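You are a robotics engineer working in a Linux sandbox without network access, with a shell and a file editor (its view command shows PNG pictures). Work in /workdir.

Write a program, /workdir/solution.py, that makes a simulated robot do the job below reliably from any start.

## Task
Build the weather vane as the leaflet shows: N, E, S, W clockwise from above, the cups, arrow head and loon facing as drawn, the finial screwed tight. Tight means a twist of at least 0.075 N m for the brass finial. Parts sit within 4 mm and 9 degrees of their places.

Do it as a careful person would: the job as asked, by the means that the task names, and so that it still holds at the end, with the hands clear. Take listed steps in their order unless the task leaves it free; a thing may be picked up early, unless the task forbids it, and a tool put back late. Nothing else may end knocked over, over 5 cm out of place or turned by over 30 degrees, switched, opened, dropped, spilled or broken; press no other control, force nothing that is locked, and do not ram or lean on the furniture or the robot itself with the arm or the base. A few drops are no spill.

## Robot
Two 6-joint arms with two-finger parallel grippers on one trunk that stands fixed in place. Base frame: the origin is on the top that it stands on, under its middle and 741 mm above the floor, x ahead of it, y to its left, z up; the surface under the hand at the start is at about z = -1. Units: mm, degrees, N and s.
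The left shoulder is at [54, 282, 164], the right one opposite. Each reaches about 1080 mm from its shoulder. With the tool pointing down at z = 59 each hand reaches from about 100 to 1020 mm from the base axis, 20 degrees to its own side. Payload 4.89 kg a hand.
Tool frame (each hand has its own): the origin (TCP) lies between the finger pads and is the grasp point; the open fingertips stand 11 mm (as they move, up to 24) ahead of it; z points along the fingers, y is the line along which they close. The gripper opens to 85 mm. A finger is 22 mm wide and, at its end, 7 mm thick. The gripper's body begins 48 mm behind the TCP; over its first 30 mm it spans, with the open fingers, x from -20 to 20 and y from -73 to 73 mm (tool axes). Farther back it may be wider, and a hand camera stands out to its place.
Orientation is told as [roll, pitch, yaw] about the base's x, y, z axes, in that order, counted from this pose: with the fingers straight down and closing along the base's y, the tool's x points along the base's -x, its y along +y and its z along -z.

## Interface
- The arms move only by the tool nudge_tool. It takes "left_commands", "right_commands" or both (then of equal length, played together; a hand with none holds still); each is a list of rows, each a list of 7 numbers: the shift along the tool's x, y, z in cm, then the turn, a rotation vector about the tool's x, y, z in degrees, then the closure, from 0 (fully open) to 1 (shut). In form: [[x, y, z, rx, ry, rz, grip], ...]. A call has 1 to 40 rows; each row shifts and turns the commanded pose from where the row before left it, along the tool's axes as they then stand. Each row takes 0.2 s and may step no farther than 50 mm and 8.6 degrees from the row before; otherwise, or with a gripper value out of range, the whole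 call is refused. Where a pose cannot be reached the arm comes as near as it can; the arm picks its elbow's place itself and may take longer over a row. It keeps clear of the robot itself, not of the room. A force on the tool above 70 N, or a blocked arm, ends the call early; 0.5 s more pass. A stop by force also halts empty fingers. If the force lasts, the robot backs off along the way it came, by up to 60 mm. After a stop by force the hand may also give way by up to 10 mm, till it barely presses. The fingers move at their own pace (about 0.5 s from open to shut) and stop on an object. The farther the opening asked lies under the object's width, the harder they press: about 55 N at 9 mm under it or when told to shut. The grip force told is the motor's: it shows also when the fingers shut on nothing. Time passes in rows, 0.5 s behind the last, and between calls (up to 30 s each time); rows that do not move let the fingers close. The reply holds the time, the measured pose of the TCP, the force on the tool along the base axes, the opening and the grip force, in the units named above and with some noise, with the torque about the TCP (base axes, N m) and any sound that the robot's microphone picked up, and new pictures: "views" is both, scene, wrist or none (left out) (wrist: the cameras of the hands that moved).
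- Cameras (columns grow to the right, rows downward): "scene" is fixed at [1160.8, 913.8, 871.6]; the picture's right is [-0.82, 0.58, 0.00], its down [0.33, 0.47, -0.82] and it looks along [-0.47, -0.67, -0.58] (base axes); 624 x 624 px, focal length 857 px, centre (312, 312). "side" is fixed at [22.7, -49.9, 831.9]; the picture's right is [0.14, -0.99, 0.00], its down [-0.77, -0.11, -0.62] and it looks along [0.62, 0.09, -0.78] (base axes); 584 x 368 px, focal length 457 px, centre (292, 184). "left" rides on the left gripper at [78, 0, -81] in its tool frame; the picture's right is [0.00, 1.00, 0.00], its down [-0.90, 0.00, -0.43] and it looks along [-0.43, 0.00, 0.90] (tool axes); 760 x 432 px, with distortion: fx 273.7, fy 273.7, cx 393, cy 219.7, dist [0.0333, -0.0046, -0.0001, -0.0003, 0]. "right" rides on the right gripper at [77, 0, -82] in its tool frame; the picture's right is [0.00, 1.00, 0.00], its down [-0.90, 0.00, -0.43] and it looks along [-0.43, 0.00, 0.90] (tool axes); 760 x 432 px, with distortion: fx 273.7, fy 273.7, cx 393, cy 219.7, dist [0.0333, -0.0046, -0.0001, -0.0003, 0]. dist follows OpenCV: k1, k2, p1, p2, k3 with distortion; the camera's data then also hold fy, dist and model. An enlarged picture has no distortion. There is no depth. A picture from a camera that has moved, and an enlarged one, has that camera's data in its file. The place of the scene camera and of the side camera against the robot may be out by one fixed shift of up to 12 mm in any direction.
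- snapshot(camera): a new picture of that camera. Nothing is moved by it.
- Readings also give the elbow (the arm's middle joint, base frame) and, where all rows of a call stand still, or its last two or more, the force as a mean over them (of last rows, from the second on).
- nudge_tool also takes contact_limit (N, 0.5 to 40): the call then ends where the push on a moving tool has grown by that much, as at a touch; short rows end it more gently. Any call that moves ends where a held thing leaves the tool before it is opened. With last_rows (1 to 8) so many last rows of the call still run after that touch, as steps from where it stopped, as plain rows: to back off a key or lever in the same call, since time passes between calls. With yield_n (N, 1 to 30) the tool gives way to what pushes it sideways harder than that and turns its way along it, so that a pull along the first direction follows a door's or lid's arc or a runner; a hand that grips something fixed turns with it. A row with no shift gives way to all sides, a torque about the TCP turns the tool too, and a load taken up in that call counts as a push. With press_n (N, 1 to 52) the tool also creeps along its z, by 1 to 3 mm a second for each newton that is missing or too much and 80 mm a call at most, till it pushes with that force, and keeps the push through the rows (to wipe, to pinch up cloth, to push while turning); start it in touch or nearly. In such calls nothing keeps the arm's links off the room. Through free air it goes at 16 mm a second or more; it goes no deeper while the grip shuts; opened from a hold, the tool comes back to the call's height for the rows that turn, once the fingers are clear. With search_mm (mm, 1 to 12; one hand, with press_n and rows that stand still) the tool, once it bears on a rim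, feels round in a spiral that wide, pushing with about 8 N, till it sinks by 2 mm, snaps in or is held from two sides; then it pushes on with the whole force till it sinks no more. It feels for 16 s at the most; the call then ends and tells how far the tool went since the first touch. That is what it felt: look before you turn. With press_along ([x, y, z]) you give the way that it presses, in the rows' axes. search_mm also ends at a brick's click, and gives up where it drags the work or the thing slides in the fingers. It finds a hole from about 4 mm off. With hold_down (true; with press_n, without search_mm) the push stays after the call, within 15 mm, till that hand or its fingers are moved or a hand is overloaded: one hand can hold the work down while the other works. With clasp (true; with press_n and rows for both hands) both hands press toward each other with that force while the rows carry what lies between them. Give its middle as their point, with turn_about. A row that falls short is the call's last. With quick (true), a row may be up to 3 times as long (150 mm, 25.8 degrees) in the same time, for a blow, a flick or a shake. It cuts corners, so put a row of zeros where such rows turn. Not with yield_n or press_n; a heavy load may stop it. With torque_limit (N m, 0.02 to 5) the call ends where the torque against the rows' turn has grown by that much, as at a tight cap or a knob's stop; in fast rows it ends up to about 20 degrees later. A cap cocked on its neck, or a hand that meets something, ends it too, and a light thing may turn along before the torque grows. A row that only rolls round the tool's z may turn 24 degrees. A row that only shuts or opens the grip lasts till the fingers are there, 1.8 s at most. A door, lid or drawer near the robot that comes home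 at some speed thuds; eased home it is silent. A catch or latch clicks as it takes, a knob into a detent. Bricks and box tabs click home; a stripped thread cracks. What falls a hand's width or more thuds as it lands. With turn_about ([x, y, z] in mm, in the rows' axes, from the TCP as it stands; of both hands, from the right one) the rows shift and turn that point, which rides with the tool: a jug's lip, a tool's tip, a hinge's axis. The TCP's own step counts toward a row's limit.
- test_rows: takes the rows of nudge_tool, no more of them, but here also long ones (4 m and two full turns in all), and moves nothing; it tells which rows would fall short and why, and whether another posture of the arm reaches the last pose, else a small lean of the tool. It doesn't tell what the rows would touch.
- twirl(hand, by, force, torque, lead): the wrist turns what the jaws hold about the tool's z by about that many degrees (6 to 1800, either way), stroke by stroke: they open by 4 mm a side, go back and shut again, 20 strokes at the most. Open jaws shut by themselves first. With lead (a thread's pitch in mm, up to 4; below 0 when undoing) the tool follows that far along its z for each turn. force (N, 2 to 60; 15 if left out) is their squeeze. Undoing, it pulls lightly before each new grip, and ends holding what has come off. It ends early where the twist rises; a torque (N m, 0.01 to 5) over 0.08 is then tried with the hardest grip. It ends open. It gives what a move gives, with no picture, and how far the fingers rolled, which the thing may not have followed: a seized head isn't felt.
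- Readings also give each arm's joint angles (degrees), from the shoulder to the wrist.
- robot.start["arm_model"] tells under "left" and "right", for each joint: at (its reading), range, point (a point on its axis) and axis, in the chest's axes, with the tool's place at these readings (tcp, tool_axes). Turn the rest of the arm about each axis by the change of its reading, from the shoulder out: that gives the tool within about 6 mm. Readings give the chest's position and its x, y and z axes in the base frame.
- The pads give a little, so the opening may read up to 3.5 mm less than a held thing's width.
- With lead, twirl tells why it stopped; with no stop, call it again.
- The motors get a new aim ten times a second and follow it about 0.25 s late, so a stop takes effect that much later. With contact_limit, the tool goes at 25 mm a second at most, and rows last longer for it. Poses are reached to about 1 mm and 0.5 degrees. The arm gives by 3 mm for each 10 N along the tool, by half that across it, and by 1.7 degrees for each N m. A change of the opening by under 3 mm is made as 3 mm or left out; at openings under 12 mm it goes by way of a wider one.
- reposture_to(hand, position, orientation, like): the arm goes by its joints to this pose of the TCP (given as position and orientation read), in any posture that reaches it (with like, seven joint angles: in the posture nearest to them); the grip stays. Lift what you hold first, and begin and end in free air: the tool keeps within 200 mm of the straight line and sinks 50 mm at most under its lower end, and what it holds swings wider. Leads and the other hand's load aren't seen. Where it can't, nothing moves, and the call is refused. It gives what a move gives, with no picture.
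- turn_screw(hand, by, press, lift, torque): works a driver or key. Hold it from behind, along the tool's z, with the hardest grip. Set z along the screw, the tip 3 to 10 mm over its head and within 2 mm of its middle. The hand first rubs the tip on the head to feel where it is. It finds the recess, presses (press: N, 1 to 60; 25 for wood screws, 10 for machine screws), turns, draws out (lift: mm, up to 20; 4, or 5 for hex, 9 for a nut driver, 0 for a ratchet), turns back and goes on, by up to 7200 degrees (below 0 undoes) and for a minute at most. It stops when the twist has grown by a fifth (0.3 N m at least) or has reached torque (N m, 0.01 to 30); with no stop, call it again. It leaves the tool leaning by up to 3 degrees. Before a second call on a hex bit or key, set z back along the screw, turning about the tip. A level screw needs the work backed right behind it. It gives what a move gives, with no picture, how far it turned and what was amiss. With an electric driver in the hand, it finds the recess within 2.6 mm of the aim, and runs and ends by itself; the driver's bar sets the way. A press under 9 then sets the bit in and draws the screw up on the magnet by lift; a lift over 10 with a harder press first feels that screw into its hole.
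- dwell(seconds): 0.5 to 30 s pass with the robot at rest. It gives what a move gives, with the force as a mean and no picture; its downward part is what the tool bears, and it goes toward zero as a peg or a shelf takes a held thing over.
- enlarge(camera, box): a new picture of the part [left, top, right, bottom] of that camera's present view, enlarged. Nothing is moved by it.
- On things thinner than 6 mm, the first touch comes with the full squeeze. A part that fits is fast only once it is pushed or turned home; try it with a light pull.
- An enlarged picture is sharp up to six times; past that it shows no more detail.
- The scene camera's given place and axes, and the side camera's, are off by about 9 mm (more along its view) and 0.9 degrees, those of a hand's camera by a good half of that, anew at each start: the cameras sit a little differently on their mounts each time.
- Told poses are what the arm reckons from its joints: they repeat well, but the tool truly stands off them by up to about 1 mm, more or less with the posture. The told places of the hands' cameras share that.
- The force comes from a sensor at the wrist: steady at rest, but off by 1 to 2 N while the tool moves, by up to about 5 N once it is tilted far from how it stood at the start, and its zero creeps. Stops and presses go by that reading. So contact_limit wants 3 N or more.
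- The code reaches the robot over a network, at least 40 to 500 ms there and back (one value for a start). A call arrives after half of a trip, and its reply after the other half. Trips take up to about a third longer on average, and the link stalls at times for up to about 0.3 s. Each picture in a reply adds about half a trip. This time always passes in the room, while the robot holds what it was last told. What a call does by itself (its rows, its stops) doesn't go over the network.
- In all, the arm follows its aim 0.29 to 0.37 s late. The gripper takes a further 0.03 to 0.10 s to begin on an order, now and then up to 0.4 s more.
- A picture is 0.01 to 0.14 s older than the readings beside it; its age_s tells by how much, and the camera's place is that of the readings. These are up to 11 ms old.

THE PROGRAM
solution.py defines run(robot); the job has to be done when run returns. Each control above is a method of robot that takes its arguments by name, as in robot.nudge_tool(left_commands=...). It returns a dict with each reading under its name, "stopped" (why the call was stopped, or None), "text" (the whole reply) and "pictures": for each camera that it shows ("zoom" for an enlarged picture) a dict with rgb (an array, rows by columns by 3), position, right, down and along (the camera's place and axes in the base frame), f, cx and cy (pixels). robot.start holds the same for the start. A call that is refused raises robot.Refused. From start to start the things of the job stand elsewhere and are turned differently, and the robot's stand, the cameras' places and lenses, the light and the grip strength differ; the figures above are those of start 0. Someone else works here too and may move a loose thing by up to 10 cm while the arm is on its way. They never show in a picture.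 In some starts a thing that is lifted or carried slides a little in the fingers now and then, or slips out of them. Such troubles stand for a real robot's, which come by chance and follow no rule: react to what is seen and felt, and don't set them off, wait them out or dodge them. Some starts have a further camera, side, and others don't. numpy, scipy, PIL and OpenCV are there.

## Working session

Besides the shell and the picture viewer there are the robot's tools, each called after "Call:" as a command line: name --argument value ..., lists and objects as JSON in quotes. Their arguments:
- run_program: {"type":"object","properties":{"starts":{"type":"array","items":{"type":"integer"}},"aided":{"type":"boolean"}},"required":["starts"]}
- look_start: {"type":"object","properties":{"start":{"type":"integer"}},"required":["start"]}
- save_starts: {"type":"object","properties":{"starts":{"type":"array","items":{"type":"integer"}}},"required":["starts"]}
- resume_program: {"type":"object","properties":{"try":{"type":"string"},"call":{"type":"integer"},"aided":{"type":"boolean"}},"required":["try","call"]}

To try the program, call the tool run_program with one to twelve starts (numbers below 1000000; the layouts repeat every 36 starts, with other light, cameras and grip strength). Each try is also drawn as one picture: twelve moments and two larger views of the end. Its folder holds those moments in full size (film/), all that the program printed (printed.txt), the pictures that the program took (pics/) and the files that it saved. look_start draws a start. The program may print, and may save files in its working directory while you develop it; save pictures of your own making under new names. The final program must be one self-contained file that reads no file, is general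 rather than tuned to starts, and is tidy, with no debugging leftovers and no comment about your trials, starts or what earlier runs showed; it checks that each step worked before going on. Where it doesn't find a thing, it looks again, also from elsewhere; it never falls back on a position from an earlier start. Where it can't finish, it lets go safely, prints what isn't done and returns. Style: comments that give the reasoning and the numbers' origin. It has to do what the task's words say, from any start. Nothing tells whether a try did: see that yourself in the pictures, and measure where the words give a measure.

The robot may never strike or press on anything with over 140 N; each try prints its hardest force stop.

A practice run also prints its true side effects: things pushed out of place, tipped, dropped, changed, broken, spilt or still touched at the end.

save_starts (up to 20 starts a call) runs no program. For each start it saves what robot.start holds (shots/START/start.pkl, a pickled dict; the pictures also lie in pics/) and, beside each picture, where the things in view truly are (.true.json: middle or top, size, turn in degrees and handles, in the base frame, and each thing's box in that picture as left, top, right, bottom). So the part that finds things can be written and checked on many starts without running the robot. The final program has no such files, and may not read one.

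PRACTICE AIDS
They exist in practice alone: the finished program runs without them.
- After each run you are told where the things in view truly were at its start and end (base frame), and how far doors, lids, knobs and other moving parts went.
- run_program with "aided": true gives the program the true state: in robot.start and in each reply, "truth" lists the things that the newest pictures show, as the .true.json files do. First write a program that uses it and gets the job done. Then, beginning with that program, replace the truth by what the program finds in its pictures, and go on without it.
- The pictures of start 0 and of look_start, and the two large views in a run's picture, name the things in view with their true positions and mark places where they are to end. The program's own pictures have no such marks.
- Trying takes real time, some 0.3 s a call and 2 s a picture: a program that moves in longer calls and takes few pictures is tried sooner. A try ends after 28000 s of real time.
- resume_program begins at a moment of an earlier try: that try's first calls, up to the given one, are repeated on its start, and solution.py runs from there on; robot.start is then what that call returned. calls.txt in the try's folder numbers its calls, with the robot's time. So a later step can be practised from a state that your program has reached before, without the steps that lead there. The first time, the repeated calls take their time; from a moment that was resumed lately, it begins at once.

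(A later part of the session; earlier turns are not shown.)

```bash
cd /workdir; ls; wc -l src/*.py; ls runs | tail -5; nproc
```

```text
build.py
pics
runs
shots
solution.py
src
src_v1
src_v10
src_v11
src_v2
src_v3
src_v4
src_v5
src_v6
src_v7
src_v8
src_v9
start0
w
   186 src/a_geometry.py
   242 src/b_parts.py
   284 src/c_vision.py
   247 src/d_arm.py
   198 src/e_world.py
   536 src/f_job.py
   524 src/g_build.py
    76 src/z_dev.py
  2293 total
039_start289
039_start290
039_start291
040_start290
041_start290
2
```

```bash
cd /workdir; cp -r src src_v12 2>/dev/null; cat src/g_build.py
```

```text
# ------------------------------------------------------------------------------------------------
# Building
# ------------------------------------------------------------------------------------------------

HOVER = 12.0  # a part waits this high over the mast's tip or a socket's mouth
DROP = 5.0  # where the fingers have no room, a part that is well in may fall the last bit
PUSH = 40.0  # pushed farther, a part would turn and leave the fingertips
STROKE = 35  # the fingers may roll this far from square to the bar before they near the loon's beak
ASKEW = 6.0  # degrees: the 9 allowed, less three times the error of a measurement
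PATIENCE = 1000  # seconds after which a step isn't tried again; one try takes 60, with a search 300
TIGHT = 0.125  # N m: the 0.075 asked for, and five times the error of a mean reading


class Job(Bench):
    def persist(self, action, *arguments, tries=3):
        """Do something, and after a mishap try again."""
        began = max(arm.clock for arm in self.arms)
        for left in reversed(range(tries)):
            try:
                return action(*arguments)
            except Mishap as mishap:
                log("!!", str(mishap))  # dev
                snap(self, "_%d" % _calls[0])  # dev
                self.take_stock()
                if not left or self.worker.clock > began + PATIENCE:
                    raise
                print(f"Trying again, since {mishap}.")

    def take_stock(self):
        """Let things come to rest, feel whether the load is still there, and back off from a tight spot."""
        reply = self.robot.dwell(seconds=3)
        for arm in self.arms:
            arm.read(reply)
            if arm.load and not arm.feels_something():
                part = arm.load.part
                part.last_seen, arm.load = arm.tool @ arm.load.held, None
                log("!! lost at", inverse(self.board) @ part.last_seen)  # dev
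                arm.open_to(arm.gap + 2 * PLAY)
                if part.is_over_target(part.last_seen):
                    part.place = part.target
            if self.room(arm).clearance(arm.tool) < 2:
                arm.follow([shifted(arm.tool, (0, 0, 30))], contact_limit=5)

    def measure_foot(self):
        self.find_foot()
        self.calibrate(self.right)
        self.find_leaflet()
        self.calibrate(self.left)
        self.calibrate_scene()

    def prepare(self):
        for arm in self.arms:
            arm.go(shifted(arm.tool, (0, 0, 450 - arm.tool[2, 3])), self.parking(arm), speed=240)
        self.persist(self.find_leaflet)
        self.persist(self.measure_foot)
        self.leaflet_home = self.leaflet.place
        for design, (_, carrier, seat) in zip(designs(), steps()):
            carrier = next(thing for thing in (self.foot, *self.parts) if thing.name == carrier)
            self.parts.append(Part(design, self.scale, carrier, seat))
        self.persist(self.survey)

    # Taking a part, and setting it down

    def plan(self, arm, part, targets, depth):
        plan = choose_grasp(self.room(arm, [part], part.middle), part, part.place, targets, depth + HOVER)
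        log("plan", part.name, arm.name, *(("tilts", tilt_of(plan.pick @ plan.grasp), tilt_of(plan.put @ plan.grasp), "cam", (plan.pick @ plan.grasp)[2, 0], "width", plan.width, "pinch", plan.pinch) if plan else ()))  # dev
        return plan

    def straddle(self, part, plan):
        """Bring the open fingers down round a part, after a last look at it. Tells whether they got there."""
        arm, part.place, part.last_seen = plan.arm, plan.pick, plan.pick
        if arm.gap > plan.width + 2 * PLAY:
            arm.open_to(plan.width + 2 * PLAY)
        self.travel(arm, shifted(plan.pick @ plan.grasp, (0, 0, RISE)))
        arm.open_to(plan.width + 2 * PLAY)
        if self.shown(arm, part, arm.tool) > 0.2:  # under the vane it may be hidden
            sight = self.sight(arm, part)
            place, score = confirm(sight, part.shape, [part.place], ON_LEVEL)
            log("  close", score, inverse(part.place) @ place, sight[0], part.shape, place)  # dev
            if score < SURE:
                part.place = None
                raise Mishap(f"the {part.name} is no longer where it was")
            part.place = place
        tool, part.last_seen = part.place @ plan.grasp, part.place
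        arm.follow([shifted(tool, (0, 0, RISE - 10)), tool], contact_limit=5)
        if distance(arm.tool, tool)[0] > 3:
            return False
        arm.settle(tool)
        return True

    def take(self, part, plan):
        arm, is_down = plan.arm, self.straddle(part, plan)
        place, part.place = part.place, None
        if is_down:
            arm.open_to(plan.width - 9)  # the full squeeze
        log("  shut", arm.gap, plan.width, inverse(place @ plan.grasp) @ arm.tool, arm.force)  # dev
        if not (is_down and arm.feels_something() and arm.gap < plan.width + 3):
            arm.open_to(plan.width + 2 * PLAY)
            arm.go(shifted(place @ plan.grasp, (0, 0, RISE)), speed=50)
            raise Mishap(f"the fingers missed the {part.name}")
        arm.load = Load(part, inverse(arm.tool) @ place, plan.pinch)
        arm.go(shifted(arm.tool, (0, 0, 30)), speed=40)

    @staticmethod
    def draw_off(arm):
        """A load that is on the mast, or in its socket, has to go straight up before it goes anywhere else."""
        part, place = arm.load.part, arm.tool @ arm.load.held
        rise = part.depth + HOVER - (inverse(part.target) @ place)[2, 3]
        if part.is_over_target(place) and rise > 2:
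            arm.go(shifted(arm.tool, rise * part.target[:3, 2]), contact_limit=12)

    def see_load(self, arm):
        """Measure how the part sits in the fingers. Tells whether it could be made out.

        It slides in the plane of the pads, which the hand's own camera sees edge on, so the room's
        camera looks too. It counts as having slid only where that fits the pictures clearly better.
        """
        load = arm.load
        shape, frame, place = load.part.shape, arm.tool @ pose(load.pinch), arm.tool @ load.held
        sights = [(arm.look(carry(place, shape.corners), margin=12), [arm.fingers])]
        place, score = refine(sights, shape, place, (0.3, 1, 0.3, 0.3, 0.3, 1), frame=frame)
        log("  held", score, inverse(arm.tool) @ place @ inverse(load.held), arm.gap, sights[0][0], shape, place)  # dev
        if self.scene:
            view = self.scene.look(carry(place, shape.corners), margin=20)
            view.camera = shifted(view.camera, arm.offset)
            screens = [(hand_shape(round(arm.gap)), arm.tool), *placed(self.things([self.leaflet]))]
            if Outline(view, shape, place, screens).shown > 0.25:
                sights.append((view, screens))
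            log("  side", Outline(view, shape, place, screens).shown, agreement(view, shape, place, screens), view, shape, arm.tool, place)  # dev
        best = np.mean([agreement(view, shape, place, screens) for view, screens in sights])
        # Most likely it has sunk; less so, tipped between the pads; least, done both by much.
        sunk = [pose(mm * way) for mm in (0, 6, 12, 18) for way in (UP, -frame[2, :3])]
        tipped = [pose(turn=turn * Y_AXIS) for turn in (0, 12, -12, 24, -24)]
        both = [pose((x, 0, z)) @ turn for x, z, turn in product((0, 8, -8), (0, 8, -8), tipped)]
        for moves, turning in ((sunk, 0), (tipped[:3], 8), (both, 8)):
            if moves is both and score > SURE + 0.05:
                break
            starts = [frame @ move @ inverse(frame) @ place for move in moves]
            slid, better = best_fit(sights, shape, starts, (4, 1, 4, 1.5, turning, 3), narrowing(6), frame)
            log("  free", best, better, inverse(frame) @ slid @ inverse(load.held) @ pose(load.pinch), *(("!! slid", sights[0][0], shape, slid) if better > best + 0.1 / len(sights) else ()))  # dev
            from_hand = agreement(sights[0][0], shape, slid, sights[0][1])
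            if better > best + 0.1 / len(sights) and from_hand > score - 0.02:
                place, score, best = slid, from_hand, better
        if score > SURE - 0.05:
            load.held = inverse(arm.tool) @ place
        return score > SURE - 0.05

    def lower(self, arm, target, depth, axis=UP):
        """Let the load down along an axis through the target till it bears. Tells how far short (mm) it stays."""
        def short():
            return (arm.tool - seat)[:3, 3] @ axis

        seat = target @ inverse(arm.load.held)
        entry = shifted(seat, (depth + 4) * axis)
        arm.go(shifted(seat, (depth + HOVER) * axis), entry, speed=50)
        arm.settle(entry)
        # Slowly where it enters and where it comes to bear: a stop takes a third of a second.
        stops = [np.inf]
        for height, speed, force in ((max(depth - 6, 5), 6, 6), (5, 25, 9), (-1.5, 6, 6)):
            while short() > height + 2:
                stopped = arm.follow([shifted(arm.tool, (height - short()) * axis)], speed, contact_limit=force)
                log("  down", height, inverse(target) @ arm.tool @ arm.load.held, arm.force, arm.gap)  # dev
                if not stopped:
                    break
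                # Rubbing on the mast stops it too, but not twice at the same height.
                stops.append(short())
                if stops[-1] < 2 or stops[-1] > stops[-2] - 2 or not arm.feels_something():
                    return stops[-1]
        return short()

    def let_go(self, arm, rise):
        part = arm.load.part
        part.place = part.last_seen = arm.tool @ arm.load.held
        arm.load = None
        arm.open_to(arm.gap + 2 * PLAY)
        self.withdraw(arm, max(rise, RISE))

    @staticmethod
    def withdraw(arm, rise):
        back = arm.tool @ pose((0, 0, -12))
        arm.go(back, shifted(back, (0, 0, 15)), speed=50)
        arm.go(shifted(back, (0, 0, rise)), speed=120)

    def set_down(self, arm, place):
        """Put the load on the table, or back into its holder."""
        part = arm.load.part
        self.draw_off(arm)
        self.travel(arm, shifted(place @ inverse(arm.load.held), (0, 0, PEG + HOVER + 8)))
        self.see_load(arm)
        self.lower(arm, place, PEG)
        self.let_go(arm, 0)
        part.place = None  # it may have settled otherwise

    def openness(self, part, spots):
        """How far each spot is from the other things and from the board's edge; off the board, below zero."""
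        gaps = self.from_above(part).query(spots[:, :2])[0]
        return np.where([self.is_off_board(spot) for spot in spots], -gaps, gaps)

    def push(self, arm, part):
        """With no room round a part, the shut fingertips push it towards the open. Tells if they could."""
        centre, level = carry(part.place, part.shape.skin.mean(0)), part.corners[:, 2].min()
        ways, fingers = circle(PUSH, 0, 24), fingers_shape(0)
        arm.open_to(0)
        room, others = self.room(arm, (), centre), self.room(arm, [part], centre)
        room.level = others.level = room.level - 3  # so that the part and the tips count as clear of the table
        needed = min(others.round_shape(part.shape, part.place), 3) - 1
        for way in ways[np.argsort(-self.openness(part, centre + ways))]:
            if any(others.round_shape(part.shape, shifted(part.place, way * k / 8)) < needed for k in range(1, 9)):
                continue
            for tilt, yaw in product((0, 30, 45, 60), range(90, 450, 30)):
                tool = tool_axes(np.degrees(np.arctan2(way[1], way[0])) + yaw, tilt)
                lowest = carry(tool, fingers.corners)[:, 2].min()
                tool[:3, 3] = *(centre - tool[:3, 2] * fingertip(0))[:2], level + 2 - lowest
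                behind = (shifted(tool, -away * unit(way)) for away in np.arange(10, part.shape.radius + 25, 2))
                start = next((tool for tool in behind if room.round_shape(fingers, tool) > 3), None)
                if (start is not None and all(room.clearance(shifted(start, z * UP)) > 3 for z in (0, 15, 30, RISE))
                        and all(others.clearance(shifted(start, way * k / 4)) > 3 for k in range(1, 5))):
                    log("push", part.name, carry(inverse(self.board), centre + way)[:2], tilt, yaw)  # dev
                    self.travel(arm, shifted(start, RISE * UP))
                    part.place, part.last_seen = None, shifted(part.place, way)
                    if not arm.follow([start], contact_limit=5):
                        arm.follow([shifted(start, way)], speed=15, contact_limit=6)
                        arm.go(start, speed=50)
                    arm.go(shifted(start, RISE * UP))
                    return True
        return False

    def shift(self, arm, part):
        """Lay a part anew: on its stand, else in the open and so that it can be taken on. Tells if it could."""
        spots = grid(self.board, (-320, 321), (-130, 101), 20)
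        spot = spots[np.argmax(self.openness(part, spots) - np.linalg.norm(spots - part.middle, axis=1) / 8)]
        goals, stands = [(part.lookalikes(shifted(part.target, DROP * UP)), PEG)], []
        if part.stand and part.stand.place is not None:
            stands.append([shifted(part.stand.place, DROP * UP * bool(part.fold)) @ spin(yaw) @ part.laid_out
                           for yaw in range(0, 360, 90)])
            goals.insert(0, (stands[0], PEG))
        room = self.room(arm, [part])

        def leads_on(place):
            return part.carrier is self.foot or any(
                choose_grasp(room, part, place, targets, depth + HOVER) for targets, depth in goals)

        def has_room(yaw):
            return room.round_shape(part.shape, pose(spot + 4 * UP) @ spin(yaw) @ part.layings()[0]) > 3

        def in_the_open():
            for rest in part.layings():
                places = [pose(spot) @ spin(yaw) @ rest for yaw in range(0, 360, 45) if has_room(yaw)]
                if places and self.plan(arm, part, places, PEG):
                    yield from ([place] for place in places if leads_on(place))

        for targets in chain(stands, in_the_open()):
            plan = self.plan(arm, part, targets, PEG)
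            if plan:
                self.take(part, plan)
                self.set_down(arm, plan.put)
                return True
        return False

    def take_for_target(self, arm, part):
        for drop in (part.thread, max(part.thread, DROP)):
            target = part.target @ pose(drop * UP)
            plan = self.plan(arm, part, part.lookalikes(target), part.depth - drop)
            if plan:
                turn = inverse(target) @ plan.put
                plan.grasp, plan.pick = turn @ plan.grasp, plan.pick @ inverse(turn)
                self.take(part, plan)
                return True
        return False

    def fetch(self, part):
        """Take it so that it can be brought to its place; one that lies badly is moved or turned first."""
        for _ in range(4):
            for arm in self.nearest_first(part.middle):
                self.make_room(arm)
                if self.take_for_target(arm, part):
                    return
                if self.shift(arm, part) or self.push(arm, part):
                    break
            else:
                break
            self.find_lost(part)
        part.place = None
        raise Mishap(f"there is no way to bring the {part.name} to its place")

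    # Putting a part on the vane

    def lookout(self, arm, hover, carrier):
        """A pose near the hovering one from which the camera sees past the load to foot and carrier."""
        room, options = self.room(arm), []
        back = unit(hover[:3, 0] * (-1, -1, 0))
        offsets = [away * back for away in (0, 40, 80, 120, 160, -60)] + [y * hover[:3, 1] for y in (50, -50, 90, -90)]
        for offset in (offset + up * UP for offset in offsets for up in (20, 60)):
            tool = shifted(hover, offset)
            if room.clearance(tool) > 14:
                shown = min(self.shown(arm, self.foot, tool), 0.5) + min(self.shown(arm, carrier, tool), 0.6)
                options.append((shown - np.linalg.norm(offset) / 600, tool))
        return max(options, key=lambda option: option[0], default=(0, hover))[1]

    def put(self, arm):
        load, part = arm.load, arm.load.part

        def over(height):
            return part.target @ pose(height * UP) @ inverse(load.held)

        def is_behind_mast(tool):
            """Whether the mast comes within 12 mm of the nearer half of the camera's ray to the load."""
            tool = inverse(self.foot.place) @ tool
            return self.mast.depth(np.linspace(carry(tool @ load.held, part.shape.middle),
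                                               (tool @ arm.mount)[:3, 3], 40)[20:]).max() > -12

        self.draw_off(arm)
        self.travel(arm, self.lookout(arm, over(part.depth + HOVER), part.carrier))
        self.see_vane(arm, part.carrier)
        waiting = over(part.depth + HOVER + 8)
        while is_behind_mast(waiting):
            waiting = shifted(waiting, 5 * UP)
        self.travel(arm, waiting)
        if not arm.feels_something() or not self.see_load(arm):
            raise Mishap(f"the {part.name} isn't in the fingers as it was")
        room, hand = self.room(arm), hand_shape(round(arm.gap))
        blocked = [height + 1 for height in (*range(12), *np.arange(12, part.depth + HOVER, 8))
                   if room.round_shape(hand, over(height)) < 0.3 or room.round_arm(over(height)) < -8]
        drop = max(blocked, default=0)
        if drop > max(DROP, part.thread) + 2:
            raise Mishap(f"the {part.name} has slid too far in the fingers")
        short = drop + self.lower(arm, part.target @ pose(drop * UP), part.depth - drop, part.target[:3, 2])
        if not arm.feels_something():
            raise Mishap(f"the {part.name} slipped out")
        if short > max(part.thread + 2.5, drop + 1.5, DROP):
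            raise Mishap(f"the {part.name} caught {short:.0f} mm over its place")
        if part.thread:
            mast = pose(part.target[:3, 3])
            turned_on = [mast @ spin(-yaw) @ inverse(mast) @ arm.tool for yaw in range(0, STROKE + 1, 5)]
            hand = hand_shape(round(arm.gap + 2 * PLAY))
            arm.go(arm.tool, *takewhile(lambda tool: min(room.round_shape(hand, tool), room.round_arm(tool)) > 2,
                                        turned_on))
        self.let_go(arm, part.depth + HOVER)
        part.place = part.target

    def screw(self, arm, finial):
        """Turn the finial home in short strokes; twirl's long ones would sweep the loon round."""
        finial.place = shifted(finial.target, (0, 0, finial.depth))
        if not self.track(arm, finial, (0.7, 0.7, 5, 1, 1, 0), 6):
            finial.place = None
            raise Mishap("the finial isn't on the mast")
        width, bar = finial.pinches[0][2], next(part for part in self.parts if part.name == "bar")
        # The pads end 3 mm over its seat, off the bar's hub; it slides down between them as it turns.
        ways = [pose(finial.target[:3, 3]) @ spin(yaw_of(bar.place) + yaw) @ pose((0, 0, fingertip(width) + 3))
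                @ STRAIGHT_DOWN for yaw in (0, 180)]
        ways = [tool for tool in ways if all(arm.chain.solve(tool @ spin(yaw)) is not None
                                             for yaw in range(-STROKE, STROKE + 1, 5))]
        if not ways:
            raise Mishap("the wrist can't roll far enough over the finial")
        square_on = min(ways, key=lambda tool: distance(tool, arm.tool)[1])
        self.travel(arm, shifted(square_on, (0, 0, RISE)))
        arm.open_to(width + 8)
        arm.go(square_on, contact_limit=5)
        zero, squeeze = arm.mean_twist(), 3  # a light squeeze: the pads slip before the thread can strip
        for _ in range(55):  # its 9 mm of thread at 1.25 mm a turn take up to 37 strokes
            arm.go(square_on @ spin(-STROKE), speed=20)
            arm.open_to(width - squeeze)
            stopped = arm.send([spin(2 * STROKE / 10)] * 10, torque_limit=0.07)
            log("  stroke", inverse(square_on) @ arm.tool, arm.force, arm.twist, arm.gap)  # dev
            is_there = arm.feels_something()
            twist = self.tighten(arm, square_on @ spin(STROKE), zero) if stopped and is_there else zero
            arm.open_to(width + 8)
            if stopped:
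                zero = arm.mean_twist()  # the sensor's zero creeps
                log("  twist", twist, zero)  # dev
            twist -= zero
            if twist > TIGHT or not is_there:
                break
            if twist > 0.08:  # the pads have slipped
                squeeze = min(squeeze + 1, 9)
        arm.go(square_on, shifted(square_on, (0, 0, RISE)), speed=50)
        finial.place = finial.target
        if twist <= TIGHT:
            raise Mishap("the finial doesn't come tight")
        print(f"The finial is tight, at {twist:.2f} N m.")

    @staticmethod
    def tighten(arm, end, zero):
        """Turn on degree by degree, and tell the highest twist that lasted for three readings.

        A push of 5 N helps to keep the foot from turning along.
        """
        arm.send([pose((0, 0, 1))] * 2)
        twists, enough = [zero] * 3, zero + TIGHT + 0.02
        while distance(arm.tool, end)[1] > 2 and len(twists) < 3 * STROKE and np.mean(twists[-3:]) < enough:
            arm.send([spin(0.5 * (twists[-1] < enough + 0.01))] * 2)
            twists.append(arm.twist)
            log("  step", arm.twist, arm.force)  # dev
            if len(twists) == 8 and np.mean(twists[-4:]) < zero + 0.05:  # it was only a rough spot in the thread
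                break
        return np.convolve(twists, np.ones(3) / 3, "valid").max()

    def see_seated(self, arm, part):
        if part.carrier is self.foot and part.fold:
            return self.track(arm, part, SEESAW if part.name == "bar" else ON_MAST, 4, 0)
        before = part.place
        if not self.see_arms(arm, part.carrier):
            return False
        before = shifted(before, (part.place - before)[2, 3] * UP)  # an arm's dip is seen well, its roll less so
        return self.track(arm, part, IN_SEAT, 2, None, [before, part.target])

    def check_seat(self, arm, part):
        part.place = min(part.lookalikes(part.place), key=lambda place: distance(place, part.target)[1])
        part.seated = True  # seated, it goes along with what carries it
        if self.see_seated(arm, part) and part.is_home(part.place):
            return
        # One view may mislead, or all of it may have been moved: so it is seen anew, from another side.
        log("!! second look", part.name)  # dev
        arm = next(self.sides(part.carrier, rays=(arm.ray(part.carrier, arm.tool),)), arm)
        self.see_vane(arm, part.carrier)
        if not self.see_seated(arm, part):
            part.place = None
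        if part.place is None or not part.is_home(part.place):
            part.seated, part.last_seen = False, part.target
            raise Mishap(f"the {part.name} isn't at its place")

    def straighten(self, part):
        """Lead an ornament round the mast, with the arm that carries it, till both are turned as drawn.

        The fingers stay just off its faces: a grip would jam it, and jerk the others out of their sockets.
        """
        arm, carrier, mast = self.worker, part.carrier, pose(self.foot.place[:3, 3])
        swing = wrap(yaw_of(carrier.target) - yaw_of(carrier.place))
        twist = wrap(yaw_of(part.target) - yaw_of(part.place))
        if max(abs(swing), abs(twist), abs(swing + twist)) < ASKEW:
            return
        plan = self.plan(arm, part, [part.place], 0)
        log("!! askew", part.name, swing, twist)  # dev
        if not plan or plan.width != part.pinches[0][2]:
            return
        place, part.seated = part.place, False
        if self.straddle(part, plan):
            arm.open_to(plan.width + 1)
            untwisted = pose(place[:3, 3], twist * UP) @ pose(-place[:3, 3]) @ arm.tool
            arc = [mast @ spin(yaw) @ inverse(mast) for yaw in np.linspace(0, swing, 2 + int(abs(swing) / 4))]
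            room = self.room(arm, [carrier, *(other for other in self.parts if other.carrier is carrier)])
            arc = arc[:1] + list(takewhile(lambda turn: room.clearance(turn @ untwisted) > 2, arc[1:]))
            arm.follow([turn @ untwisted for turn in arc], speed=8, contact_limit=5)
            self.relocate(carrier, arc[-1] @ carrier.place)
            arm.open_to(plan.width + 2 * PLAY)
        part.place = part.target
        self.withdraw(arm, RISE)
        self.check_seat(arm, part)

    def fit(self, part):
        """Go on with a step from wherever it stands."""
        if self.worker.load and self.worker.load.tries >= 2:
            self.set_down(self.worker, part.last_seen)
        if not self.worker.load:
            self.find_lost(part)
            if not (part.seated or part.is_home(part.place)):
                self.fetch(part)
        if self.worker.load:
            self.worker.load.tries += 1
            self.put(self.worker)
        if part.thread:
            self.screw(self.worker, part)
        self.check_seat(self.worker, part)
        if part.carrier is not self.foot:
            self.straighten(part)

    def find_lost(self, needed):
        """A part whose place isn't known may be in the hand's way, so each is sought, though only one is needed."""
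        def seek():
            for part in (needed, *self.parts):
                if part.place is None and not part.was_sought:
                    self.find(part)

        seek()
        if needed.place is None:
            for part in self.parts:  # it may have been taken for another, so all the loose ones are sought anew
                if not part.seated:
                    part.place = None
            self.survey()
            seek()
        if needed.place is None:
            needed.was_sought = False
            raise Mishap(f"the {needed.name} is not to be seen")

    def inspect(self):
        """Look over what stands loose in the vane's sockets: fit() leaves alone what still sits well."""
        self.left.has_heard_thud = self.right.has_heard_thud = False
        for part in self.parts:
            if part.seated and part.carrier is not self.foot:
                self.persist(self.fit, part, tries=6)

    def tidy_up(self):
        if self.worker.load:
            self.set_down(self.worker, self.worker.load.part.last_seen)
        if self.leaflet_home is not None:
            self.move_leaflet(self.leaflet_home)
        for arm in self.arms:
            self.park(arm)

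    def build(self):
        self.prepare()
        for part in self.parts:
            if part.seated: continue  # dev
            snap(self)  # dev
            self.persist(self.fit, part, tries=10)
            if part is self.parts[-1] or any(arm.has_heard_thud for arm in self.arms):
                self.inspect()
        if any(arm.has_heard_thud for arm in self.arms):
            self.inspect()

    def run(self):
        for stage in (self.build, lambda: self.persist(self.tidy_up)):
            try:
                stage()
            except (Mishap, self.robot.Refused) as mishap:
                print(f"Stopped, since {mishap}.")
        undone = [part.name for part in self.parts if not part.seated] if self.parts else ["all parts"]
        print(f"Not fitted: {', '.join(undone)}." if undone else "The weather vane is built.")


def run(robot):
    Job(robot).run()
```

```bash
cd /workdir; ls -d src_v12 && diff -r src src_v12 && echo same; cat build.py; python3 build.py final; wc -l solution.py; awk 'length>120' solution.py | wc -l; python3 -m pyflakes solution.py 2>&1 | head
```

```text
src_v12
same
import sys,glob,re
dev='final' not in sys.argv
out=''
for f in sorted(glob.glob('/workdir/src/[a-y]_*.py')):
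    out+=open(f).read()
if dev:
    try: out+='\n\n'+open('/workdir/src/z_dev.py').read()
    except FileNotFoundError: pass
    if len(sys.argv)>2:
        import pickle,numpy as np
        f=glob.glob(f'/workdir/runs/{sys.argv[1]}*')[0]+f'/state{sys.argv[2]}.pkl'
        st=pickle.load(open(f,'rb'))
        for l in st['lens']+([st['scene'][0]] if st.get('scene') else []): l['rgb']=np.zeros((*l['rgb'].shape[:2],0),'u1')
        out=out.replace('#RESUME_HERE','RESUME=%r'%pickle.dumps(st)); print('resume at call',st['calls'],f)
        if len(sys.argv)>3: out+=open(sys.argv[3]).read()
else:
    out=''.join(l for l in out.splitlines(True) if not l.rstrip().endswith('# dev'))
open('/workdir/solution.py','w').write(out)
compile(out,'solution.py','exec'); print(len(out.splitlines()),'lines', 'dev' if dev else 'final')
2184 lines final
2184 solution.py
0
python3.13: No module named pyflakes
```

```bash
cd /workdir; python3 build.py; cd w; (timeout 540 python3 sim.py 3 slip=0.1 move=0.1 > /tmp/s3.txt 2>&1 &) ; timeout 540 python3 sim.py 33 slip=0.1 move=0.1 seed=2 > /tmp/s33.txt 2>&1; sleep 20; tail -n 8 /tmp/s3.txt | cut -c1-250; echo; tail -n 8 /tmp/s33.txt | cut -c1-250
```

```text
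2295 lines dev
== /tmp/sim/3_0 OK calls 790 t 1184 cpu 272
   moved ring (256.8 -54.1 7.6 |0.0 0.0 21.3)
Trying again, since the ring is no longer where it was.
The finial is tight, at 0.16 N m.

   slip sleeve h 30.00 (-221.4 -67.1 0.0 |0.0 0.0 -90.5)
   moved cup (341.1 30.7 13.5 |0.0 0.0 21.2)
   slip cup h 48.92 (364.3 -14.1 7.4 |76.8 0.0 64.6)
   slip ring h 106.48 (212.5 -97.4 0.0 |0.0 0.0 108.9)
Trying again, since the right arm was stopped: the held thing left the tool.
Trying again, since the left arm was stopped: the held thing left the tool.
Trying again, since the left arm was stopped: the held thing left the tool.
The finial is tight, at 0.18 N m.
```

```bash
cd /workdir; head -1 /tmp/s33.txt; python3 build.py final; cp solution.py /tmp/final_v12.py; grep -c "# dev" solution.py; grep -n "log(\|snap(" solution.py | head
```

```text
== /tmp/sim/33_2 OK calls 849 t 1286 cpu 267
2184 lines final
0
```

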